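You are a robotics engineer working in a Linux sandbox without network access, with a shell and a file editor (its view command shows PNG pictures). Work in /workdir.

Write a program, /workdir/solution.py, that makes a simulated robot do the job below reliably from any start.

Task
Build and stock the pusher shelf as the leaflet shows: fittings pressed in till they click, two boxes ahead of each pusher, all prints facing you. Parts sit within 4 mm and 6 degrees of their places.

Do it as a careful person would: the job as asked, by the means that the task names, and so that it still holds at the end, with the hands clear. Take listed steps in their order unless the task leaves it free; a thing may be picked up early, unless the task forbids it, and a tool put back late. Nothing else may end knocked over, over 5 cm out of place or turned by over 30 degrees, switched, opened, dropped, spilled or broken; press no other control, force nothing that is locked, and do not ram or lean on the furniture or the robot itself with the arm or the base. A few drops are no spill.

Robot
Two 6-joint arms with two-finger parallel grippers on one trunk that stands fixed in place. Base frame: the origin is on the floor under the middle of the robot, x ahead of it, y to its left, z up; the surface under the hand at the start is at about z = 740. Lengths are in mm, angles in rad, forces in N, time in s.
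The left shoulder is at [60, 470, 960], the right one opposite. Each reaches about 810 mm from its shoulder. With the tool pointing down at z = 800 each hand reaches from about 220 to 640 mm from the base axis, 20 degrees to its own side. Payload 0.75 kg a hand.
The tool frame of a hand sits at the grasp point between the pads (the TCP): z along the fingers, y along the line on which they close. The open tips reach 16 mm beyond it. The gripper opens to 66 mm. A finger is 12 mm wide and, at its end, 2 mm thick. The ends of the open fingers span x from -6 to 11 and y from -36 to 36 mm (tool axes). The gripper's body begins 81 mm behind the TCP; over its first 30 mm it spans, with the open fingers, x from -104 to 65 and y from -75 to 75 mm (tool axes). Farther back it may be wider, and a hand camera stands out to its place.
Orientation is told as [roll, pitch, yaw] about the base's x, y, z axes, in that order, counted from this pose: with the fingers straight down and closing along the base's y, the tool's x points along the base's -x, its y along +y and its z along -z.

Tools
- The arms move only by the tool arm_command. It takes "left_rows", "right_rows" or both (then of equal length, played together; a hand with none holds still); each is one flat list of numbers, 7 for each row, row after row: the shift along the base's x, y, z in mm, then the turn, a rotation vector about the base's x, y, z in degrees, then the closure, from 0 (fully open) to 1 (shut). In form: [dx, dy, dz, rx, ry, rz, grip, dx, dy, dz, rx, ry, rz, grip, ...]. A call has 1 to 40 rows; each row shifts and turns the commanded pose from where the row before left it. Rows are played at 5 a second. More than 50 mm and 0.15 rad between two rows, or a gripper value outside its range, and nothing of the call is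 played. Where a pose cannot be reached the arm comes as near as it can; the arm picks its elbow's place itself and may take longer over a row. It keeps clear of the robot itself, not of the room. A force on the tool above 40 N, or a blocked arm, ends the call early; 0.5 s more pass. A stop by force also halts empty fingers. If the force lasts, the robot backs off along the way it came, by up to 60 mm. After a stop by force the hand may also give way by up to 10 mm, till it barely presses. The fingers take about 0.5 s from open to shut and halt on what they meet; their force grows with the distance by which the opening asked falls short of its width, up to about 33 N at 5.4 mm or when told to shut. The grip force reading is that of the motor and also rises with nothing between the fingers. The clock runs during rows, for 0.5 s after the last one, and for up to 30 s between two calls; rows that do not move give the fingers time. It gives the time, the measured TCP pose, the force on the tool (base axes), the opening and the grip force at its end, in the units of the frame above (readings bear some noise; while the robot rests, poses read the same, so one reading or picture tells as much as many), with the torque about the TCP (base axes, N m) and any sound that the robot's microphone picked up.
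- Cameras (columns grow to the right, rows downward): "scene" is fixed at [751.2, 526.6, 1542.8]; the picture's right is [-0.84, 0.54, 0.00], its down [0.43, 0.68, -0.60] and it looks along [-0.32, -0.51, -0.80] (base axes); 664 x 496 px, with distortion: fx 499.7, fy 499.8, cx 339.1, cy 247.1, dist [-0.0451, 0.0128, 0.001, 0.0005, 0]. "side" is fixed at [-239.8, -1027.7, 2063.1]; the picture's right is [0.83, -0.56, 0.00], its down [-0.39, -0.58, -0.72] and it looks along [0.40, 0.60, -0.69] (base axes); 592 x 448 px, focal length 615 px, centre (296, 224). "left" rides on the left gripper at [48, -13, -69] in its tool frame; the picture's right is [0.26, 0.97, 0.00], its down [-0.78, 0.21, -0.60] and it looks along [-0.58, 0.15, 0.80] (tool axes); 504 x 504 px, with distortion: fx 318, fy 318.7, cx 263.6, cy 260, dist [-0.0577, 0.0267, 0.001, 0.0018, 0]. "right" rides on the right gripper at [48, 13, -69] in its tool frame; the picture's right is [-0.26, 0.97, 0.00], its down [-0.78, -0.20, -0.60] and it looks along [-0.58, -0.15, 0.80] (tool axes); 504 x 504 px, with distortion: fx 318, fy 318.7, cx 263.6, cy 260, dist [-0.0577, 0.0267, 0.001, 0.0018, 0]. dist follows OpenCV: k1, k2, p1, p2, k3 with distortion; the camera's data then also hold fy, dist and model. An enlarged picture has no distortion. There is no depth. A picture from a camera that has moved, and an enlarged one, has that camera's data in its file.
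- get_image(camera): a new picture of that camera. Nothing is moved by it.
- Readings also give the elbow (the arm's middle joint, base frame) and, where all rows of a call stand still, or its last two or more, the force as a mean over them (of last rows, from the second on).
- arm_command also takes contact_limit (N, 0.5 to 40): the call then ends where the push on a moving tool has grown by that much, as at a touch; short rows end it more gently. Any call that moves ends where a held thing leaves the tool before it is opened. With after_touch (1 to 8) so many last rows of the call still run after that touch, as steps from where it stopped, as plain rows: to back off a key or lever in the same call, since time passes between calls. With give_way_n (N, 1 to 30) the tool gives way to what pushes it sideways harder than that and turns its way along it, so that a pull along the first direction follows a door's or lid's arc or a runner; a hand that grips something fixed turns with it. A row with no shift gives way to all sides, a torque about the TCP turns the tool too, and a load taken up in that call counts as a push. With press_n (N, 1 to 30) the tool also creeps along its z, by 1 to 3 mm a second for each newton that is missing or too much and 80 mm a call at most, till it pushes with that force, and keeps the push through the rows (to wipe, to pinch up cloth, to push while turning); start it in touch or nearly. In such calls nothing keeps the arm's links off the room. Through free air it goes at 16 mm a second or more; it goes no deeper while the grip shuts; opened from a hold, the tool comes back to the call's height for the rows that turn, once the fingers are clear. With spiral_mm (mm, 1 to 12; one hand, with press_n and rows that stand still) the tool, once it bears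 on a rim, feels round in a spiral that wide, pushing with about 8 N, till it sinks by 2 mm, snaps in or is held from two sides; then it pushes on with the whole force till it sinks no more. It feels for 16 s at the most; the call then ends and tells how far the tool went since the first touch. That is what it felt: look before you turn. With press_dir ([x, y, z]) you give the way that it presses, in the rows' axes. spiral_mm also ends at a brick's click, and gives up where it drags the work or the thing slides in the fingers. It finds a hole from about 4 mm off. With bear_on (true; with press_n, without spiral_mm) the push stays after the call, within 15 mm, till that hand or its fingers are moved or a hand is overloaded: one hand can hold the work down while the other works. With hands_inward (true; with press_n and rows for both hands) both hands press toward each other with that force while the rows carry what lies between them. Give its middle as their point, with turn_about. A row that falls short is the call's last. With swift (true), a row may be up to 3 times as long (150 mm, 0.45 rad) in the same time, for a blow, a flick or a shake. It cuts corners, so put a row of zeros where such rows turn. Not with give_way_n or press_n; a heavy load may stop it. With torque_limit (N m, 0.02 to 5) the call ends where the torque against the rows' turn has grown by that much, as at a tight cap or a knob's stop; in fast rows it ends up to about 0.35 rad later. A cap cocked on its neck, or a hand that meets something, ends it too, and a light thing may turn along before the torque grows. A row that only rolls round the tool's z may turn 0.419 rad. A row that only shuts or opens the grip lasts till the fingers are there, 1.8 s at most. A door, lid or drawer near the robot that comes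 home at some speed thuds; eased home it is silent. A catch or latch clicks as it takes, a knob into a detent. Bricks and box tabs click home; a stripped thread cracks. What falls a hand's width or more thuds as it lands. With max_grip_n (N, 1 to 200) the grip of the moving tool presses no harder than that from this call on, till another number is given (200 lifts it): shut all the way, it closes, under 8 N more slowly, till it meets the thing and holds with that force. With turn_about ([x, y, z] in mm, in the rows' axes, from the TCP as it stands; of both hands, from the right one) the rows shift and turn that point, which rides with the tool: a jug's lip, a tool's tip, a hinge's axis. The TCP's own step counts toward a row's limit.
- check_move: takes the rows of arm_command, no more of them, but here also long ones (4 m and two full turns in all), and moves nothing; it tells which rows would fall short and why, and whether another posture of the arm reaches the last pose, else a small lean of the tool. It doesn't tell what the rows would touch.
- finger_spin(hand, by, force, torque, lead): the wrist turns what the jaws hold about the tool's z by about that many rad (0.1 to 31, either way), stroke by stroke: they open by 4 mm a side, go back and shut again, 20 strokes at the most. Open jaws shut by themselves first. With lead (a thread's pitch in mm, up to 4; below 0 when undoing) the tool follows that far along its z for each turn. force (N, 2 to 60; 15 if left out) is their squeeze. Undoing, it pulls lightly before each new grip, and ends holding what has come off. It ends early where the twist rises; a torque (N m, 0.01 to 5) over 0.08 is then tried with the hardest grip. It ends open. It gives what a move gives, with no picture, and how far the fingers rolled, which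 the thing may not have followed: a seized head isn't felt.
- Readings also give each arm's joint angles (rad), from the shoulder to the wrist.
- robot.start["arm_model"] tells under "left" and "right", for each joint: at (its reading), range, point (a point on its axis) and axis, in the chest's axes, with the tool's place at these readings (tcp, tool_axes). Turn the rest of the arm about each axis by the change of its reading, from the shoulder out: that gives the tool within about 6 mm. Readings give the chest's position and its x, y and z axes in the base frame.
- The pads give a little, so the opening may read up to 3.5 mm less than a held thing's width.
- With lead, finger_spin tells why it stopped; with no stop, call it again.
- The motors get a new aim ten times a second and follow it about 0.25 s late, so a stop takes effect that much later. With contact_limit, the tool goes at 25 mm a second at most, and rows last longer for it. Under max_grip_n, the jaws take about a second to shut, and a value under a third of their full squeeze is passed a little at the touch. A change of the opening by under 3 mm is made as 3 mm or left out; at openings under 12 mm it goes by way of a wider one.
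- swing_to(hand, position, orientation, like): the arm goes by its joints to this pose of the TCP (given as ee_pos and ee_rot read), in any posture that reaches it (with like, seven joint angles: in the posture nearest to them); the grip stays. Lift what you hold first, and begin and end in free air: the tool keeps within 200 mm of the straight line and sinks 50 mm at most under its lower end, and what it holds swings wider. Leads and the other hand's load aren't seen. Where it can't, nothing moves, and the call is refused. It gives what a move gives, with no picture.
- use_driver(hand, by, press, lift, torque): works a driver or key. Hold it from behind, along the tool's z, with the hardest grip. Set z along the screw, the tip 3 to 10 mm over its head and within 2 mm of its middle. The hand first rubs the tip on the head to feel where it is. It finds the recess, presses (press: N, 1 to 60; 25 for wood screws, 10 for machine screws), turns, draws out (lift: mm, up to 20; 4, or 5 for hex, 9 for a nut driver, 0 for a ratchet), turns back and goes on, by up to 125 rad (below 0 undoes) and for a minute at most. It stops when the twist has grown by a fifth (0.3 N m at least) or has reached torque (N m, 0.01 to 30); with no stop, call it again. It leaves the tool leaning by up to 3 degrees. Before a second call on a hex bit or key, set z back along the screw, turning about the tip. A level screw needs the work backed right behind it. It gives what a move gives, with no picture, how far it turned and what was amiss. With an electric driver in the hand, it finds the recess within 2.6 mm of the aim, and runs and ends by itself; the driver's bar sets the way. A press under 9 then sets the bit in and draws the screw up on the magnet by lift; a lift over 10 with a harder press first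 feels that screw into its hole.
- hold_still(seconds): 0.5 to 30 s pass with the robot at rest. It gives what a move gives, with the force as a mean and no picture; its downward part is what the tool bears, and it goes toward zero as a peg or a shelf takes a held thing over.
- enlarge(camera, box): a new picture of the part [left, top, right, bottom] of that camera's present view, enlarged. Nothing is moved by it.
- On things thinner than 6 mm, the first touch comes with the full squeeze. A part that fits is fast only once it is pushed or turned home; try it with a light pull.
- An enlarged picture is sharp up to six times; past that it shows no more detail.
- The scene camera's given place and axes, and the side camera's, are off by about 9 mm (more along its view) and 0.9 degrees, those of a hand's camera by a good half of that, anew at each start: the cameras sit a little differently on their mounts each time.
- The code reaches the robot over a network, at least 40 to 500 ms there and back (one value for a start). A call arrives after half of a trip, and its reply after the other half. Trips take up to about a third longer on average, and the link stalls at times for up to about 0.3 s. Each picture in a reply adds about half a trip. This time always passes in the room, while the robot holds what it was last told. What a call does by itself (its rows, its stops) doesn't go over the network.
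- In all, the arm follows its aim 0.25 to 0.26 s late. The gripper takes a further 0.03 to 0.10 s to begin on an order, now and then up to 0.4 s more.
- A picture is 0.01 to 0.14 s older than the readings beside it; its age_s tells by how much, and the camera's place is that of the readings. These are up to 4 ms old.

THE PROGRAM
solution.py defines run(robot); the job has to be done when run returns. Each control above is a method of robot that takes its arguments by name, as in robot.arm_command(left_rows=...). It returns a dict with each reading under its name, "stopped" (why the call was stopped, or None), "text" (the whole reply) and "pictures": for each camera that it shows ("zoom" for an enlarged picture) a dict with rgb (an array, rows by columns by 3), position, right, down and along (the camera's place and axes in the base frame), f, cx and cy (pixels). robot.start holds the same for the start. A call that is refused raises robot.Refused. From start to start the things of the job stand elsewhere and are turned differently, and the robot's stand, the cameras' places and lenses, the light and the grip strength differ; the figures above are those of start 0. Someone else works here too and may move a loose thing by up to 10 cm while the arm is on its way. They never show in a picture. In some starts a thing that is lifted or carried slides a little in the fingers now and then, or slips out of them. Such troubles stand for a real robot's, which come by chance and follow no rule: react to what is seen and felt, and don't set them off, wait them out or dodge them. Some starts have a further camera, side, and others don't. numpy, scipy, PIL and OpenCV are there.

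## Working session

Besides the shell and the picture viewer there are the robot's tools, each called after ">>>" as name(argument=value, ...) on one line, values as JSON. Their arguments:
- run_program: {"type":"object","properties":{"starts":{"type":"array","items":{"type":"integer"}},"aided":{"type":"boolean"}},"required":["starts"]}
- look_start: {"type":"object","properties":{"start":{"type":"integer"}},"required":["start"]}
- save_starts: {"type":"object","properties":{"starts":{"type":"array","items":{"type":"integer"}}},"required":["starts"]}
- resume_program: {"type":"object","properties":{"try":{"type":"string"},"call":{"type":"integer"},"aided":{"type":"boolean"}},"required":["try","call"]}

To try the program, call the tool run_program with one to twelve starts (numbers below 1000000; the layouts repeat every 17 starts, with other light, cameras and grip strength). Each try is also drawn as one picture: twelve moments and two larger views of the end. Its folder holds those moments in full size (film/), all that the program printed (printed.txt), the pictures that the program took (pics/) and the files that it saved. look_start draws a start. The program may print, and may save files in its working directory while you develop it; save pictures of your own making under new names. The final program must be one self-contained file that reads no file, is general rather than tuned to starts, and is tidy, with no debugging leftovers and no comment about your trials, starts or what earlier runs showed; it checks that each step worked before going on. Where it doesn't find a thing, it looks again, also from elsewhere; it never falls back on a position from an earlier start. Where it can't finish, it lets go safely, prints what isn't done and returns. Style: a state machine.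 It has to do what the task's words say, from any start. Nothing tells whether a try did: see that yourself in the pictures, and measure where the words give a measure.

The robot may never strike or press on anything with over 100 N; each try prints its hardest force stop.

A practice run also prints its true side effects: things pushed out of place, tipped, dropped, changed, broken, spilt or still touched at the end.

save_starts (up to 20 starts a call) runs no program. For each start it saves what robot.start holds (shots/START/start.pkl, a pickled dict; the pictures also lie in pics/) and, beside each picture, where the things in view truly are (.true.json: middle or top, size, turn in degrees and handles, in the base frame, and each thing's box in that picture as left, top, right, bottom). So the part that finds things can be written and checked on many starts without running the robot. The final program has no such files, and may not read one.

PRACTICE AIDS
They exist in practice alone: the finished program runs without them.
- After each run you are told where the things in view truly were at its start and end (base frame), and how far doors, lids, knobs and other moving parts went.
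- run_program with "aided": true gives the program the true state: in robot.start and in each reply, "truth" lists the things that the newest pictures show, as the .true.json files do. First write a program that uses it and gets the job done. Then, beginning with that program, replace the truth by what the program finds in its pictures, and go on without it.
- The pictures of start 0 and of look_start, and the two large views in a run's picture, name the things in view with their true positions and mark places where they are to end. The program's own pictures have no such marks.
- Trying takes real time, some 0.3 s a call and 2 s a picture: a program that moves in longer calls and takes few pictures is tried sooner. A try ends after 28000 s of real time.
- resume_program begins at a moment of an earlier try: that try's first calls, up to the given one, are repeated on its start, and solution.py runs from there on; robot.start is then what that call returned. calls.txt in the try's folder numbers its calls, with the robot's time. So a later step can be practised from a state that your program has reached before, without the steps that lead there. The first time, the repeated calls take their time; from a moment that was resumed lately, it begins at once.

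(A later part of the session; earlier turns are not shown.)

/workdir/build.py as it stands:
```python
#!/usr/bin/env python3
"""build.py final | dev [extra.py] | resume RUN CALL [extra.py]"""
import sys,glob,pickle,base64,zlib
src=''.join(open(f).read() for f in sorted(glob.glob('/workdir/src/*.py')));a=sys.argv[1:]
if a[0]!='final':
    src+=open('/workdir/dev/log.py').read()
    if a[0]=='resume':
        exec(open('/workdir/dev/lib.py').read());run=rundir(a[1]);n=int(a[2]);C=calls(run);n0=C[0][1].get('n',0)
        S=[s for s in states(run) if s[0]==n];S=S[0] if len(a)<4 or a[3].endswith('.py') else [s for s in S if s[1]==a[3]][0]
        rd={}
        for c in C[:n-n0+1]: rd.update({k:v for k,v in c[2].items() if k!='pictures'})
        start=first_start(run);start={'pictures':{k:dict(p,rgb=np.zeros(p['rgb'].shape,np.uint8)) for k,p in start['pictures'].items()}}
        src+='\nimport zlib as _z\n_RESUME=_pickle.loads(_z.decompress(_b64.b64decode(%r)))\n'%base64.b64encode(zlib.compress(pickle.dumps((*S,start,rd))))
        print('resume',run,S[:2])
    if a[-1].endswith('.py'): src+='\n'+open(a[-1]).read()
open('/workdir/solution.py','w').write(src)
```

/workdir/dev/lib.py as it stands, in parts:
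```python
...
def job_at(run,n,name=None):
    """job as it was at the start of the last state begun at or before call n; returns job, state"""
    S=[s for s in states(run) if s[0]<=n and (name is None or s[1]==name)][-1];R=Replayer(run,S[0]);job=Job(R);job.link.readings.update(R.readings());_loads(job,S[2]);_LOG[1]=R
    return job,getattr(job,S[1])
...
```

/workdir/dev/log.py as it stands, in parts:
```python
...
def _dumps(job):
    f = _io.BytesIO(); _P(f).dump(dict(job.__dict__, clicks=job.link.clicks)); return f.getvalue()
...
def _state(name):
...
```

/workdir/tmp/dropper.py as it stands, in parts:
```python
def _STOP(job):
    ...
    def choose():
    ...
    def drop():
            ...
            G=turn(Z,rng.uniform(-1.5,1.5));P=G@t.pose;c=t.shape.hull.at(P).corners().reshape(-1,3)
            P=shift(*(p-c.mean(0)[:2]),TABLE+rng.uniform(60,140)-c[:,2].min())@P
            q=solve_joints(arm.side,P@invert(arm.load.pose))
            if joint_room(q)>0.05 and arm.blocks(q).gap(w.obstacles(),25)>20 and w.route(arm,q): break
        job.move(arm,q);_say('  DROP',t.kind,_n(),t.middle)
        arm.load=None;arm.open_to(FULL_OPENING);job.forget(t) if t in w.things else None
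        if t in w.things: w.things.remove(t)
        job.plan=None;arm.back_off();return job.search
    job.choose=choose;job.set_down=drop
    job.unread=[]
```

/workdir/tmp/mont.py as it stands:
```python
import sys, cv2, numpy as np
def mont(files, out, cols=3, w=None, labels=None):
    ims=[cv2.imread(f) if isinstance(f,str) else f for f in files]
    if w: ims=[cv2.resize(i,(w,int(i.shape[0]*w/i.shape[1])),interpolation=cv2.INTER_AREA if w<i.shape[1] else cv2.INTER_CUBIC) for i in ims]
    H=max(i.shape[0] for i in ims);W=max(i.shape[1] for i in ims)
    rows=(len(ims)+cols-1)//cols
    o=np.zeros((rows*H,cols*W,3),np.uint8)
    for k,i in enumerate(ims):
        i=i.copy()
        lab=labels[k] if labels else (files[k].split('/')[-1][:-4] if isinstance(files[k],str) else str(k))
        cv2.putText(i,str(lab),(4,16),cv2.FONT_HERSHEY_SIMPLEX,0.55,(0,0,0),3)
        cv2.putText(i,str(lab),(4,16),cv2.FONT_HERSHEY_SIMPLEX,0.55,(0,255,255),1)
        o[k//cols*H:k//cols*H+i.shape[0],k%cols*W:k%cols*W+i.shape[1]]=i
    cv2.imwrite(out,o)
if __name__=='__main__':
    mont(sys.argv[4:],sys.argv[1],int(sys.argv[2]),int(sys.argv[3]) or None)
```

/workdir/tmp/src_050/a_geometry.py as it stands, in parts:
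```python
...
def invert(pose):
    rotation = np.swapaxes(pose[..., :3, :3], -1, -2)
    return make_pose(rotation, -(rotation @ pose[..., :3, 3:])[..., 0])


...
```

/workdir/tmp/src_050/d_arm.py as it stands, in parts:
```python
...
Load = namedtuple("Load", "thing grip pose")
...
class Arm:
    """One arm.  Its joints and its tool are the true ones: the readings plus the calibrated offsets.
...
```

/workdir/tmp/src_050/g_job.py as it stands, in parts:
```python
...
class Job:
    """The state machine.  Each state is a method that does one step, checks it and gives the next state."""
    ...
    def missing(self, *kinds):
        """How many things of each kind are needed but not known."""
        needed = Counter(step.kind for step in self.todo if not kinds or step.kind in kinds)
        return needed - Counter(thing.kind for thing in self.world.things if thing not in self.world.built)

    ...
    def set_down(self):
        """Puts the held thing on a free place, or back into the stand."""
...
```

>>> run_program(starts=[85,86,87,88,89,90,91,92,93,94], aided=true)

```text
start 85: the program ran to its end; ended at 0 s after 0 calls; force stops 0; side effects: none; picture: runs/051_start85/film.png
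truly, at the start (base frame, mm): pusher shelf deck middle [493.0, -25.0, 748.0], turned -90.0 degrees; eye cream box middle [364.0, 176.0, 781.0], turned -174.0 degrees; eye cream box middle [455.0, -206.0, 781.0], turned -36.0 degrees; neck cream box middle [609.0, 360.0, 781.0], turned 85.0 degrees; neck cream box middle [392.0, -316.0, 781.0], turned 159.0 degrees; hand cream box middle [335.0, 313.0, 781.0], turned 103.0 degrees; hand cream box middle [294.0, -343.0, 781.0], turned -167.0 degrees; price strip middle [288.0, -48.0, 764.0], turned -84.0 degrees; lane divider middle [557.0, 194.0, 745.0], turned 132.0 degrees; lane divider middle [629.0, 57.0, 745.0], turned -3.0 degrees; lane divider middle [411.0, 274.0, 745.0], turned 162.0 degrees; lane divider middle [533.0, 292.0, 762.0], turned -86.0 degrees; front fence middle [328.0, -44.0, 771.0], turned -84.0 degrees; pusher track middle [585.0, -178.0, 750.0], turned 97.0 degrees; pusher track middle [570.0, -254.0, 750.0], turned -96.0 degrees; pusher track middle [498.0, -364.0, 751.0], turned -155.0 degrees
truly, at the end (base frame, mm): pusher shelf deck middle [493.0, -25.0, 748.0], turned -90.0 degrees; eye cream box middle [364.0, 176.0, 781.0], turned -174.0 degrees; eye cream box middle [455.0, -206.0, 781.0], turned -36.0 degrees; neck cream box middle [609.0, 360.0, 781.0], turned 85.0 degrees; neck cream box middle [392.0, -316.0, 781.0], turned 159.0 degrees; hand cream box middle [335.0, 313.0, 781.0], turned 103.0 degrees; hand cream box middle [294.0, -343.0, 781.0], turned -167.0 degrees; price strip middle [288.0, -48.0, 764.0], turned -84.0 degrees; lane divider middle [557.0, 194.0, 745.0], turned 132.0 degrees; lane divider middle [629.0, 57.0, 745.0], turned -3.0 degrees; lane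 divider middle [411.0, 274.0, 745.0], turned 162.0 degrees; lane divider middle [533.0, 292.0, 762.0], turned -86.0 degrees; front fence middle [328.0, -44.0, 771.0], turned -84.0 degrees; pusher track middle [585.0, -178.0, 750.0], turned 97.0 degrees; pusher track middle [570.0, -254.0, 750.0], turned -96.0 degrees; pusher track middle [498.0, -364.0, 751.0], turned -155.0 degrees
cess_time(); b = before and before(s, *a, **kw)
                                             ~~~~~~^^^^^^^^^^^^^
  File "solution.py", line 2480, in before
    with open('states.pkl', 'ab') as f: _pickle.dump((_n(), name, _dumps(job)), f)
                                                                  ~~~~~~^^^^^
  File "solution.py", line 2438, in _dumps
    f = _io.BytesIO(); _P(f).dump(dict(job.__dict__, clicks=job.link.clicks)); return f.getvalue()
                       ~~~~~~~~~~^^^^^^^^^^^^^^^^^^^^^^^^^^^^^^^^^^^^^^^^^^^^
AttributeError: Can't get local object '_STOP.<locals>.choose'

start 86: the program ran to its end; ended at 0 s after 0 calls; force stops 0; side effects: none; picture: runs/051_start86/film.png
truly, at the start (base frame, mm): pusher shelf deck middle [503.0, 118.0, 748.0], turned -88.0 degrees; eye cream box middle [415.0, 391.0, 781.0], turned 82.0 degrees; eye cream box middle [410.0, -163.0, 781.0], turned 177.0 degrees; neck cream box middle [308.0, 331.0, 781.0], turned 152.0 degrees; neck cream box middle [291.0, -79.0, 781.0], turned -126.0 degrees; hand cream box middle [626.0, 361.0, 781.0], turned 167.0 degrees; hand cream box middle [398.0, -114.0, 781.0], turned 2.0 degrees; price strip middle [331.0, 148.0, 764.0], turned -92.0 degrees; lane divider middle [597.0, 297.0, 762.0], turned -91.0 degrees; lane divider middle [644.0, 133.0, 745.0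], turned 4.0 degrees; lane divider middle [636.0, 480.0, 745.0], turned 80.0 degrees; lane divider middle [318.0, 461.0, 745.0], turned 54.0 degrees; front fence middle [371.0, 146.0, 771.0], turned -92.0 degrees; pusher track middle [534.0, -51.0, 750.0], turned -98.0 degrees; pusher track middle [586.0, -121.0, 750.0], turned 84.0 degrees; pusher track middle [567.0, -235.0, 751.0], turned -126.0 degrees
truly, at the end (base frame, mm): pusher shelf deck middle [503.0, 118.0, 748.0], turned -88.0 degrees; eye cream box middle [415.0, 391.0, 781.0], turned 82.0 degrees; eye cream box middle [410.0, -163.0, 781.0], turned 177.0 degrees; neck cream box middle [308.0, 331.0, 781.0], turned 152.0 degrees; neck cream box middle [291.0, -79.0, 781.0], turned -126.0 degrees; hand cream box middle [626.0, 361.0, 781.0], turned 167.0 degrees; hand cream box middle [398.0, -114.0, 781.0], turned 2.0 degrees; price strip middle [331.0, 148.0, 764.0], turned -92.0 degrees; lane divider middle [597.0, 297.0, 762.0], turned -91.0 degrees; lane divider middle [644.0, 133.0, 745.0], turned 4.0 degrees; lane divider middle [636.0, 480.0, 745.0], turned 80.0 degrees; lane divider middle [318.0, 461.0, 745.0], turned 54.0 degrees; front fence middle [371.0, 146.0, 771.0], turned -92.0 degrees; pusher track middle [534.0, -51.0, 750.0], turned -98.0 degrees; pusher track middle [586.0, -121.0, 750.0], turned 84.0 degrees; pusher track middle [567.0, -235.0, 751.0], turned -126.0 degrees
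cess_time(); b = before and before(s, *a, **kw)
                                             ~~~~~~^^^^^^^^^^^^^
  File "solution.py", line 2480, in before
    with open('states.pkl', 'ab') as f: _pickle.dump((_n(), name, _dumps(job)), f)
                                                                  ~~~~~~^^^^^
  File "solution.py", line 2438, in _dumps
    f = _io.BytesIO(); _P(f).dump(dict(job.__dict__, clicks=job.link.clicks)); return f.getvalue()
                       ~~~~~~~~~~^^^^^^^^^^^^^^^^^^^^^^^^^^^^^^^^^^^^^^^^^^^^
AttributeError: Can't get local object '_STOP.<locals>.choose'

start 87: the program ran to its end; ended at 0 s after 0 calls; force stops 0; side effects: none; picture: runs/051_start87/film.png
truly, at the start (base frame, mm): pusher shelf deck middle [563.0, -88.0, 748.0], turned -179.0 degrees; eye cream box middle [690.0, 228.0, 781.0], turned 90.0 degrees; eye cream box middle [489.0, -354.0, 781.0], turned 37.0 degrees; neck cream box middle [330.0, 235.0, 781.0], turned -15.0 degrees; neck cream box middle [366.0, -291.0, 781.0], turned -84.0 degrees; hand cream box middle [431.0, 305.0, 781.0], turned 48.0 degrees; hand cream box middle [304.0, -256.0, 781.0], turned 12.0 degrees; price strip middle [347.0, -54.0, 764.0], turned -96.0 degrees; lane divider middle [598.0, 121.0, 762.0], turned -97.0 degrees; lane divider middle [345.0, 141.0, 745.0], turned 87.0 degrees; lane divider middle [628.0, 76.0, 762.0], turned -92.0 degrees; lane divider middle [473.0, 214.0, 762.0], turned -88.0 degrees; front fence middle [387.0, -58.0, 771.0], turned -96.0 degrees; pusher track middle [375.0, -406.0, 750.0], turned -64.0 degrees; pusher track middle [518.0, -258.0, 750.0], turned 124.0 degrees; pusher track middle [651.0, -305.0, 750.0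], turned 18.0 degrees
truly, at the end (base frame, mm): pusher shelf deck middle [563.0, -88.0, 748.0], turned -179.0 degrees; eye cream box middle [690.0, 228.0, 781.0], turned 90.0 degrees; eye cream box middle [489.0, -354.0, 781.0], turned 37.0 degrees; neck cream box middle [330.0, 235.0, 781.0], turned -15.0 degrees; neck cream box middle [366.0, -291.0, 781.0], turned -84.0 degrees; hand cream box middle [431.0, 305.0, 781.0], turned 48.0 degrees; hand cream box middle [304.0, -256.0, 781.0], turned 12.0 degrees; price strip middle [347.0, -54.0, 764.0], turned -96.0 degrees; lane divider middle [598.0, 121.0, 762.0], turned -97.0 degrees; lane divider middle [345.0, 141.0, 745.0], turned 87.0 degrees; lane divider middle [628.0, 76.0, 762.0], turned -92.0 degrees; lane divider middle [473.0, 214.0, 762.0], turned -88.0 degrees; front fence middle [387.0, -58.0, 771.0], turned -96.0 degrees; pusher track middle [375.0, -406.0, 750.0], turned -64.0 degrees; pusher track middle [518.0, -258.0, 750.0], turned 124.0 degrees; pusher track middle [651.0, -305.0, 750.0], turned 18.0 degrees
cess_time(); b = before and before(s, *a, **kw)
                                             ~~~~~~^^^^^^^^^^^^^
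  File "solution.py", line 2480, in before
    with open('states.pkl', 'ab') as f: _pickle.dump((_n(), name, _dumps(job)), f)
                                                                  ~~~~~~^^^^^
  File "solution.py", line 2438, in _dumps
    f = _io.BytesIO(); _P(f).dump(dict(job.__dict__, clicks=job.link.clicks)); return f.getvalue()
                       ~~~~~~~~~~^^^^^^^^^^^^^^^^^^^^^^^^^^^^^^^^^^^^^^^^^^^^
AttributeError: Can't get local object '_STOP.<locals>.choose'

start 88: the program ran to its end; ended at 0 s after 0 calls; force stops 0; side effects: none; picture: runs/051_start88/film.png
truly, at the start (base frame, mm): pusher shelf deck middle [551.0, 65.0, 748.0], turned -159.0 degrees; eye cream box middle [345.0, 322.0, 781.0], turned 14.0 degrees; eye cream box middle [269.0, -154.0, 781.0], turned 86.0 degrees; neck cream box middle [277.0, 317.0, 781.0], turned -56.0 degrees; neck cream box middle [318.0, -169.0, 781.0], turned 103.0 degrees; hand cream box middle [282.0, 235.0, 781.0], turned 168.0 degrees; hand cream box middle [270.0, -21.0, 781.0], turned -78.0 degrees; price strip middle [321.0, 55.0, 764.0], turned -90.0 degrees; lane divider middle [570.0, 233.0, 745.0], turned -87.0 degrees; lane divider middle [580.0, 380.0, 745.0], turned 103.0 degrees; lane divider middle [531.0, 287.0, 762.0], turned -90.0 degrees; lane divider middle [455.0, 318.0, 747.0], turned -96.0 degrees; front fence middle [361.0, 55.0, 771.0], turned -90.0 degrees; pusher track middle [497.0, -149.0, 750.0], turned 89.0 degrees; pusher track middle [593.0, -333.0, 751.0], turned 177.0 degrees; pusher track middle [457.0, -327.0, 750.0], turned 97.0 degrees
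truly, at the end (base frame, mm): pusher shelf deck middle [551.0, 65.0, 748.0], turned -159.0 degrees; eye cream box middle [345.0, 322.0, 781.0], turned 14.0 degrees; eye cream box middle [269.0, -154.0, 781.0], turned 86.0 degrees; neck cream box middle [277.0, 317.0, 781.0], turned -56.0 degrees; neck cream box middle [318.0, -169.0, 781.0], turned 103.0 degrees; hand cream box middle [282.0, 235.0, 781.0], turned 168.0 degrees; hand cream box middle [270.0, -21.0, 781.0], turned -78.0 degrees; price strip middle [321.0, 55.0, 764.0], turned -90.0 degrees; lane divider middle [570.0, 233.0, 745.0], turned -87.0 degrees; lane divider middle [580.0, 380.0, 745.0], turned 103.0 degrees; lane divider middle [531.0, 287.0, 762.0], turned -90.0 degrees; lane divider middle [455.0, 318.0, 747.0], turned -96.0 degrees; front fence middle [361.0, 55.0, 771.0], turned -90.0 degrees; pusher track middle [497.0, -149.0, 750.0], turned 89.0 degrees; pusher track middle [593.0, -333.0, 751.0], turned 177.0 degrees; pusher track middle [457.0, -327.0, 750.0], turned 97.0 degrees
cess_time(); b = before and before(s, *a, **kw)
                                             ~~~~~~^^^^^^^^^^^^^
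  File "solution.py", line 2480, in before
    with open('states.pkl', 'ab') as f: _pickle.dump((_n(), name, _dumps(job)), f)
                                                                  ~~~~~~^^^^^
  File "solution.py", line 2438, in _dumps
    f = _io.BytesIO(); _P(f).dump(dict(job.__dict__, clicks=job.link.clicks)); return f.getvalue()
                       ~~~~~~~~~~^^^^^^^^^^^^^^^^^^^^^^^^^^^^^^^^^^^^^^^^^^^^
AttributeError: Can't get local object '_STOP.<locals>.choose'

start 89: the program ran to its end; ended at 0 s after 0 calls; force stops 0; side effects: none; picture: runs/051_start89/film.png
truly, at the start (base frame, mm): pusher shelf deck middle [564.0, -68.0, 748.0], turned -93.0 degrees; eye cream box middle [314.0, 235.0, 781.0], turned 94.0 degrees; eye cream box middle [295.0, -350.0, 781.0], turned 99.0 degrees; neck cream box middle [438.0, 301.0, 781.0], turned -83.0 degrees; neck cream box middle [367.0, -356.0, 781.0], turned 80.0 degrees; hand cream box middle [518.0, 307.0, 781.0], turned 13.0 degrees; hand cream box middle [328.0, -230.0, 781.0], turned 49.0 degrees; price strip middle [364.0, -16.0, 764.0], turned -83.0 degrees; lane divider middle [408.0, 187.0, 745.0], turned 6.0 degrees; lane divider middle [561.0, 117.0, 762.0], turned -77.0 degrees; lane divider middle [636.0, 254.0, 745.0], turned -2.0 degrees; lane divider middle [525.0, 216.0, 762.0], turned -95.0 degrees; front fence middle [404.0, -11.0, 771.0], turned -83.0 degrees; pusher track middle [495.0, -227.0, 750.0], turned -91.0 degrees; pusher track middle [633.0, -321.0, 750.0], turned 135.0 degrees; pusher track middle [465.0, -427.0, 751.0], turned 160.0 degrees
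truly, at the end (base frame, mm): pusher shelf deck middle [564.0, -68.0, 748.0], turned -93.0 degrees; eye cream box middle [314.0, 235.0, 781.0], turned 94.0 degrees; eye cream box middle [295.0, -350.0, 781.0], turned 99.0 degrees; neck cream box middle [438.0, 301.0, 781.0], turned -83.0 degrees; neck cream box middle [367.0, -356.0, 781.0], turned 80.0 degrees; hand cream box middle [518.0, 307.0, 781.0], turned 13.0 degrees; hand cream box middle [328.0, -230.0, 781.0], turned 49.0 degrees; price strip middle [364.0, -16.0, 764.0], turned -83.0 degrees; lane divider middle [408.0, 187.0, 745.0], turned 6.0 degrees; lane divider middle [561.0, 117.0, 762.0], turned -77.0 degrees; lane divider middle [636.0, 254.0, 745.0], turned -2.0 degrees; lane divider middle [525.0, 216.0, 762.0], turned -95.0 degrees; front fence middle [404.0, -11.0, 771.0], turned -83.0 degrees; pusher track middle [495.0, -227.0, 750.0], turned -91.0 degrees; pusher track middle [633.0, -321.0, 750.0], turned 135.0 degrees; pusher track middle [465.0, -427.0, 751.0], turned 160.0 degrees
cess_time(); b = before and before(s, *a, **kw)
                                             ~~~~~~^^^^^^^^^^^^^
  File "solution.py", line 2480, in before
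    with open('states.pkl', 'ab') as f: _pickle.dump((_n(), name, _dumps(job)), f)
                                                                  ~~~~~~^^^^^
  File "solution.py", line 2438, in _dumps
    f = _io.BytesIO(); _P(f).dump(dict(job.__dict__, clicks=job.link.clicks)); return f.getvalue()
                       ~~~~~~~~~~^^^^^^^^^^^^^^^^^^^^^^^^^^^^^^^^^^^^^^^^^^^^
AttributeError: Can't get local object '_STOP.<locals>.choose'

start 90: the program ran to its end; ended at 0 s after 0 calls; force stops 0; side effects: none; picture: runs/051_start90/film.png
truly, at the start (base frame, mm): pusher shelf deck middle [584.0, 57.0, 748.0], turned -88.0 degrees; eye cream box middle [406.0, 320.0, 781.0], turned -19.0 degrees; eye cream box middle [438.0, -94.0, 781.0], turned -5.0 degrees; neck cream box middle [772.0, 390.0, 781.0], turned -71.0 degrees; neck cream box middle [414.0, -194.0, 781.0], turned 5.0 degrees; hand cream box middle [317.0, 232.0, 781.0], turned -101.0 degrees; hand cream box middle [401.0, -278.0, 781.0], turned -153.0 degrees; price strip middle [394.0, 131.0, 764.0], turned -96.0 degrees; lane divider middle [630.0, 243.0, 745.0], turned -99.0 degrees; lane divider middle [571.0, 367.0, 745.0], turned 18.0 degrees; lane divider middle [439.0, 440.0, 745.0], turned -68.0 degrees; lane divider middle [324.0, 393.0, 745.0], turned -175.0 degrees; front fence middle [433.0, 127.0, 771.0], turned -96.0 degrees; pusher track middle [598.0, -103.0, 750.0], turned -95.0 degrees; pusher track middle [552.0, -171.0, 750.0], turned -87.0 degrees; pusher track middle [571.0, -254.0, 750.0], turned 61.0 degrees
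truly, at the end (base frame, mm): pusher shelf deck middle [584.0, 57.0, 748.0], turned -88.0 degrees; eye cream box middle [406.0, 320.0, 781.0], turned -19.0 degrees; eye cream box middle [438.0, -94.0, 781.0], turned -5.0 degrees; neck cream box middle [772.0, 390.0, 781.0], turned -71.0 degrees; neck cream box middle [414.0, -194.0, 781.0], turned 5.0 degrees; hand cream box middle [317.0, 232.0, 781.0], turned -101.0 degrees; hand cream box middle [401.0, -278.0, 781.0], turned -153.0 degrees; price strip middle [394.0, 131.0, 764.0], turned -96.0 degrees; lane divider middle [630.0, 243.0, 745.0], turned -99.0 degrees; lane divider middle [571.0, 367.0, 745.0], turned 18.0 degrees; lane divider middle [439.0, 440.0, 745.0], turned -68.0 degrees; lane divider middle [324.0, 393.0, 745.0], turned -175.0 degrees; front fence middle [433.0, 127.0, 771.0], turned -96.0 degrees; pusher track middle [598.0, -103.0, 750.0], turned -95.0 degrees; pusher track middle [552.0, -171.0, 750.0], turned -87.0 degrees; pusher track middle [571.0, -254.0, 750.0], turned 61.0 degrees
cess_time(); b = before and before(s, *a, **kw)
                                             ~~~~~~^^^^^^^^^^^^^
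  File "solution.py", line 2480, in before
    with open('states.pkl', 'ab') as f: _pickle.dump((_n(), name, _dumps(job)), f)
                                                                  ~~~~~~^^^^^
  File "solution.py", line 2438, in _dumps
    f = _io.BytesIO(); _P(f).dump(dict(job.__dict__, clicks=job.link.clicks)); return f.getvalue()
                       ~~~~~~~~~~^^^^^^^^^^^^^^^^^^^^^^^^^^^^^^^^^^^^^^^^^^^^
AttributeError: Can't get local object '_STOP.<locals>.choose'

start 91: the program ran to its end; ended at 0 s after 0 calls; force stops 0; side effects: none; picture: runs/051_start91/film.png
truly, at the start (base frame, mm): pusher shelf deck middle [560.0, 13.0, 748.0], turned -88.0 degrees; eye cream box middle [300.0, 296.0, 781.0], turned -141.0 degrees; eye cream box middle [420.0, -206.0, 781.0], turned -93.0 degrees; neck cream box middle [411.0, 285.0, 781.0], turned -31.0 degrees; neck cream box middle [377.0, -276.0, 781.0], turned 145.0 degrees; hand cream box middle [554.0, 402.0, 781.0], turned -21.0 degrees; hand cream box middle [323.0, -190.0, 781.0], turned 148.0 degrees; price strip middle [295.0, 102.0, 764.0], turned -81.0 degrees; lane divider middle [625.0, 241.0, 745.0], turned 1.0 degrees; lane divider middle [463.0, 217.0, 762.0], turned -86.0 degrees; lane divider middle [423.0, 59.0, 745.0], turned 176.0 degrees; lane divider middle [425.0, 353.0, 762.0], turned -89.0 degrees; front fence middle [334.0, 108.0, 771.0], turned -81.0 degrees; pusher track middle [584.0, -155.0, 750.0], turned -86.0 degrees; pusher track middle [548.0, -224.0, 750.0], turned -86.0 degrees; pusher track middle [491.0, -323.0, 751.0], turned 42.0 degrees
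truly, at the end (base frame, mm): pusher shelf deck middle [560.0, 13.0, 748.0], turned -88.0 degrees; eye cream box middle [300.0, 296.0, 781.0], turned -141.0 degrees; eye cream box middle [420.0, -206.0, 781.0], turned -93.0 degrees; neck cream box middle [411.0, 285.0, 781.0], turned -31.0 degrees; neck cream box middle [377.0, -276.0, 781.0], turned 145.0 degrees; hand cream box middle [554.0, 402.0, 781.0], turned -21.0 degrees; hand cream box middle [323.0, -190.0, 781.0], turned 148.0 degrees; price strip middle [295.0, 102.0, 764.0], turned -81.0 degrees; lane divider middle [625.0, 241.0, 745.0], turned 1.0 degrees; lane divider middle [463.0, 217.0, 762.0], turned -86.0 degrees; lane divider middle [423.0, 59.0, 745.0], turned 176.0 degrees; lane divider middle [425.0, 353.0, 762.0], turned -89.0 degrees; front fence middle [334.0, 108.0, 771.0], turned -81.0 degrees; pusher track middle [584.0, -155.0, 750.0], turned -86.0 degrees; pusher track middle [548.0, -224.0, 750.0], turned -86.0 degrees; pusher track middle [491.0, -323.0, 751.0], turned 42.0 degrees
cess_time(); b = before and before(s, *a, **kw)
                                             ~~~~~~^^^^^^^^^^^^^
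  File "solution.py", line 2480, in before
    with open('states.pkl', 'ab') as f: _pickle.dump((_n(), name, _dumps(job)), f)
                                                                  ~~~~~~^^^^^
  File "solution.py", line 2438, in _dumps
    f = _io.BytesIO(); _P(f).dump(dict(job.__dict__, clicks=job.link.clicks)); return f.getvalue()
                       ~~~~~~~~~~^^^^^^^^^^^^^^^^^^^^^^^^^^^^^^^^^^^^^^^^^^^^
AttributeError: Can't get local object '_STOP.<locals>.choose'

start 92: the program ran to its end; ended at 0 s after 0 calls; force stops 0; side effects: none; picture: runs/051_start92/film.png
truly, at the start (base frame, mm): pusher shelf deck middle [478.0, 79.0, 748.0], turned 4.0 degrees; eye cream box middle [410.0, 450.0, 781.0], turned -64.0 degrees; eye cream box middle [275.0, -151.0, 781.0], turned 98.0 degrees; neck cream box middle [281.0, 468.0, 781.0], turned 57.0 degrees; neck cream box middle [361.0, -172.0, 781.0], turned 148.0 degrees; hand cream box middle [314.0, 269.0, 781.0], turned -69.0 degrees; hand cream box middle [322.0, -290.0, 781.0], turned 179.0 degrees; price strip middle [268.0, 105.0, 764.0], turned -90.0 degrees; lane divider middle [599.0, 441.0, 745.0], turned 89.0 degrees; lane divider middle [418.0, 300.0, 745.0], turned -154.0 degrees; lane divider middle [274.0, 351.0, 745.0], turned -84.0 degrees; lane divider middle [565.0, 328.0, 745.0], turned -153.0 degrees; front fence middle [308.0, 105.0, 771.0], turned -90.0 degrees; pusher track middle [421.0, -85.0, 750.0], turned -70.0 degrees; pusher track middle [474.0, -162.0, 750.0], turned -90.0 degrees; pusher track middle [527.0, -215.0, 750.0], turned -88.0 degrees
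truly, at the end (base frame, mm): pusher shelf deck middle [478.0, 79.0, 748.0], turned 4.0 degrees; eye cream box middle [410.0, 450.0, 781.0], turned -64.0 degrees; eye cream box middle [275.0, -151.0, 781.0], turned 98.0 degrees; neck cream box middle [281.0, 468.0, 781.0], turned 57.0 degrees; neck cream box middle [361.0, -172.0, 781.0], turned 148.0 degrees; hand cream box middle [314.0, 269.0, 781.0], turned -69.0 degrees; hand cream box middle [322.0, -290.0, 781.0], turned 179.0 degrees; price strip middle [268.0, 105.0, 764.0], turned -90.0 degrees; lane divider middle [599.0, 441.0, 745.0], turned 89.0 degrees; lane divider middle [418.0, 300.0, 745.0], turned -154.0 degrees; lane divider middle [274.0, 351.0, 745.0], turned -84.0 degrees; lane divider middle [565.0, 328.0, 745.0], turned -153.0 degrees; front fence middle [308.0, 105.0, 771.0], turned -90.0 degrees; pusher track middle [421.0, -85.0, 750.0], turned -70.0 degrees; pusher track middle [474.0, -162.0, 750.0], turned -90.0 degrees; pusher track middle [527.0, -215.0, 750.0], turned -88.0 degrees
cess_time(); b = before and before(s, *a, **kw)
                                             ~~~~~~^^^^^^^^^^^^^
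  File "solution.py", line 2480, in before
    with open('states.pkl', 'ab') as f: _pickle.dump((_n(), name, _dumps(job)), f)
                                                                  ~~~~~~^^^^^
  File "solution.py", line 2438, in _dumps
    f = _io.BytesIO(); _P(f).dump(dict(job.__dict__, clicks=job.link.clicks)); return f.getvalue()
                       ~~~~~~~~~~^^^^^^^^^^^^^^^^^^^^^^^^^^^^^^^^^^^^^^^^^^^^
AttributeError: Can't get local object '_STOP.<locals>.choose'

start 93: the program ran to its end; ended at 0 s after 0 calls; force stops 0; side effects: none; picture: runs/051_start93/film.png
truly, at the start (base frame, mm): pusher shelf deck middle [586.0, 67.0, 748.0], turned -3.0 degrees; eye cream box middle [377.0, 329.0, 781.0], turned 76.0 degrees; eye cream box middle [371.0, -177.0, 781.0], turned -115.0 degrees; neck cream box middle [319.0, 56.0, 781.0], turned -77.0 degrees; neck cream box middle [442.0, -197.0, 781.0], turned -106.0 degrees; hand cream box middle [376.0, 251.0, 781.0], turned -39.0 degrees; hand cream box middle [461.0, -287.0, 781.0], turned 60.0 degrees; price strip middle [370.0, 93.0, 764.0], turned -89.0 degrees; lane divider middle [513.0, 262.0, 745.0], turned 28.0 degrees; lane divider middle [684.0, 275.0, 745.0], turned 87.0 degrees; lane divider middle [495.0, 446.0, 745.0], turned -88.0 degrees; lane divider middle [670.0, 377.0, 762.0], turned -73.0 degrees; front fence middle [410.0, 94.0, 771.0], turned -89.0 degrees; pusher track middle [567.0, -102.0, 750.0], turned 86.0 degrees; pusher track middle [573.0, -166.0, 750.0], turned -84.0 degrees; pusher track middle [562.0, -281.0, 751.0], turned -25.0 degrees
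truly, at the end (base frame, mm): pusher shelf deck middle [586.0, 67.0, 748.0], turned -3.0 degrees; eye cream box middle [377.0, 329.0, 781.0], turned 76.0 degrees; eye cream box middle [371.0, -177.0, 781.0], turned -115.0 degrees; neck cream box middle [319.0, 56.0, 781.0], turned -77.0 degrees; neck cream box middle [442.0, -197.0, 781.0], turned -106.0 degrees; hand cream box middle [376.0, 251.0, 781.0], turned -39.0 degrees; hand cream box middle [461.0, -287.0, 781.0], turned 60.0 degrees; price strip middle [370.0, 93.0, 764.0], turned -89.0 degrees; lane divider middle [513.0, 262.0, 745.0], turned 28.0 degrees; lane divider middle [684.0, 275.0, 745.0], turned 87.0 degrees; lane divider middle [495.0, 446.0, 745.0], turned -88.0 degrees; lane divider middle [670.0, 377.0, 762.0], turned -73.0 degrees; front fence middle [410.0, 94.0, 771.0], turned -89.0 degrees; pusher track middle [567.0, -102.0, 750.0], turned 86.0 degrees; pusher track middle [573.0, -166.0, 750.0], turned -84.0 degrees; pusher track middle [562.0, -281.0, 751.0], turned -25.0 degrees
cess_time(); b = before and before(s, *a, **kw)
                                             ~~~~~~^^^^^^^^^^^^^
  File "solution.py", line 2480, in before
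    with open('states.pkl', 'ab') as f: _pickle.dump((_n(), name, _dumps(job)), f)
                                                                  ~~~~~~^^^^^
  File "solution.py", line 2438, in _dumps
    f = _io.BytesIO(); _P(f).dump(dict(job.__dict__, clicks=job.link.clicks)); return f.getvalue()
                       ~~~~~~~~~~^^^^^^^^^^^^^^^^^^^^^^^^^^^^^^^^^^^^^^^^^^^^
AttributeError: Can't get local object '_STOP.<locals>.choose'

start 94: the program ran to its end; ended at 0 s after 0 calls; force stops 0; side effects: none; picture: runs/051_start94/film.png
truly, at the start (base frame, mm): pusher shelf deck middle [557.0, 64.0, 748.0], turned -90.0 degrees; eye cream box middle [384.0, 266.0, 781.0], turned 158.0 degrees; eye cream box middle [331.0, -122.0, 781.0], turned -8.0 degrees; neck cream box middle [341.0, 389.0, 781.0], turned -113.0 degrees; neck cream box middle [457.0, -234.0, 781.0], turned 101.0 degrees; hand cream box middle [315.0, 108.0, 781.0], turned -103.0 degrees; hand cream box middle [437.0, -101.0, 781.0], turned 79.0 degrees; price strip middle [365.0, 113.0, 764.0], turned -89.0 degrees; lane divider middle [657.0, 249.0, 745.0], turned 117.0 degrees; lane divider middle [491.0, 287.0, 745.0], turned 175.0 degrees; lane divider middle [684.0, 390.0, 745.0], turned -15.0 degrees; lane divider middle [509.0, 408.0, 745.0], turned 80.0 degrees; front fence middle [405.0, 113.0, 771.0], turned -89.0 degrees; pusher track middle [615.0, -91.0, 750.0], turned -86.0 degrees; pusher track middle [643.0, -167.0, 750.0], turned -92.0 degrees; pusher track middle [575.0, -279.0, 751.0], turned -40.0 degrees
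truly, at the end (base frame, mm): pusher shelf deck middle [557.0, 64.0, 748.0], turned -90.0 degrees; eye cream box middle [384.0, 266.0, 781.0], turned 158.0 degrees; eye cream box middle [331.0, -122.0, 781.0], turned -8.0 degrees; neck cream box middle [341.0, 389.0, 781.0], turned -113.0 degrees; neck cream box middle [457.0, -234.0, 781.0], turned 101.0 degrees; hand cream box middle [315.0, 108.0, 781.0], turned -103.0 degrees; hand cream box middle [437.0, -101.0, 781.0], turned 79.0 degrees; price strip middle [365.0, 113.0, 764.0], turned -89.0 degrees; lane divider middle [657.0, 249.0, 745.0], turned 117.0 degrees; lane divider middle [491.0, 287.0, 745.0], turned 175.0 degrees; lane divider middle [684.0, 390.0, 745.0], turned -15.0 degrees; lane divider middle [509.0, 408.0, 745.0], turned 80.0 degrees; front fence middle [405.0, 113.0, 771.0], turned -89.0 degrees; pusher track middle [615.0, -91.0, 750.0], turned -86.0 degrees; pusher track middle [643.0, -167.0, 750.0], turned -92.0 degrees; pusher track middle [575.0, -279.0, 751.0], turned -40.0 degrees
cess_time(); b = before and before(s, *a, **kw)
                                             ~~~~~~^^^^^^^^^^^^^
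  File "solution.py", line 2480, in before
    with open('states.pkl', 'ab') as f: _pickle.dump((_n(), name, _dumps(job)), f)
                                                                  ~~~~~~^^^^^
  File "solution.py", line 2438, in _dumps
    f = _io.BytesIO(); _P(f).dump(dict(job.__dict__, clicks=job.link.clicks)); return f.getvalue()
                       ~~~~~~~~~~^^^^^^^^^^^^^^^^^^^^^^^^^^^^^^^^^^^^^^^^^^^^
AttributeError: Can't get local object '_STOP.<locals>.choose'
```

```bash
cd /workdir; export OMP_NUM_THREADS=1 OPENBLAS_NUM_THREADS=1; python3 - <<'E'
s=open('tmp/dropper.py').read()
s=s.replace("    job.choose=choose;job.set_down=drop\n    job.unread=[]\n","    Job.choose=lambda j:choose();Job.set_down=lambda j:drop();_state('choose');_state('set_down')\n")
open('tmp/dropper.py','w').write(s)
E
cat dev/dry.py | head -40; cat > tmp/q.py <<'E'
exec(open('/workdir/dev/lib.py').read())
exec(open('/workdir/tmp/dropper.py').read())
job,st=job_at('050_start76',64,'choose');_STOP(job);_dumps(job)
for i in range(3):
    st=job.choose();print(st.__name__,job.plan.thing.kind,job.plan.legs[0].side,job.plan.score)
t=job.plan.thing;side,g,_=job.plan.legs[0];arm=job.arms[side];arm.load=Load(t,g,invert(g.pose))
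Arm.send=lambda *a,**k:None
print(job.set_down().__name__,job.focus,job.missing())
E
python3 tmp/q.py; ./build.py dev tmp/dropper.py; rm -rf runs/051_*
```

```text
exec(open('/workdir/dev/lib.py').read())
import traceback
class Dry:
    """moves ideally, shows the old pictures"""
    Refused=ZeroDivisionError
    def __init__(s,R,job):
        s.start=R.start;s.job=job;s.n=R.n;s.t=0;s.pics={}
        for n,kw,r in R.C[:R.n+12]:
            if n in('get_image','enlarge'): s.pics[n,kw['camera']]=r
    def get_image(s,camera): return {'pictures':s.pics['get_image',camera]['pictures']}
    def enlarge(s,camera,box): return {'pictures':{'zoom':s.pics['get_image',camera]['pictures'][camera]}}
    def arm_command(s,**kw):
        out={'text':'','stopped':None}
        for side in SIGN:
            if side+'_rows' in kw and len(kw)==1:
                a=s.job.arms[side];T=tool_pose(side,a.aim)@invert(TOOL_DOWN);out[side+'_ee_pos']=T[:3,3];out[side+'_ee_rot']=Rotation.from_matrix(T[:3,:3]).as_euler('xyz')
                out[side+'_width']=a.width if a.load else 66*(1-a.closure)
        return out
def dry(run,n,name,steps=1):
    job,st=job_at(run,n,name);job.link.robot=Dry(job.link.robot,job)
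    for k in range(steps):
        t=time.time()
        try: nm=st.__name__;st=st();print(run,nm,'->',st and st.__name__,'%.0fs'%(time.time()-t),[a.tool[:3,3].round() for a in job.arms.values()])
        except Trouble as e: print(run,nm,'trouble',e);st=job.recover
        except Exception: traceback.print_exc();break
    return job
reach flag left 10.564814927093689
reach track right 16.441535607703802
reach teal right 17.31370849898476
search [ 371.4 -175.8] Counter({'teal': 1})
```

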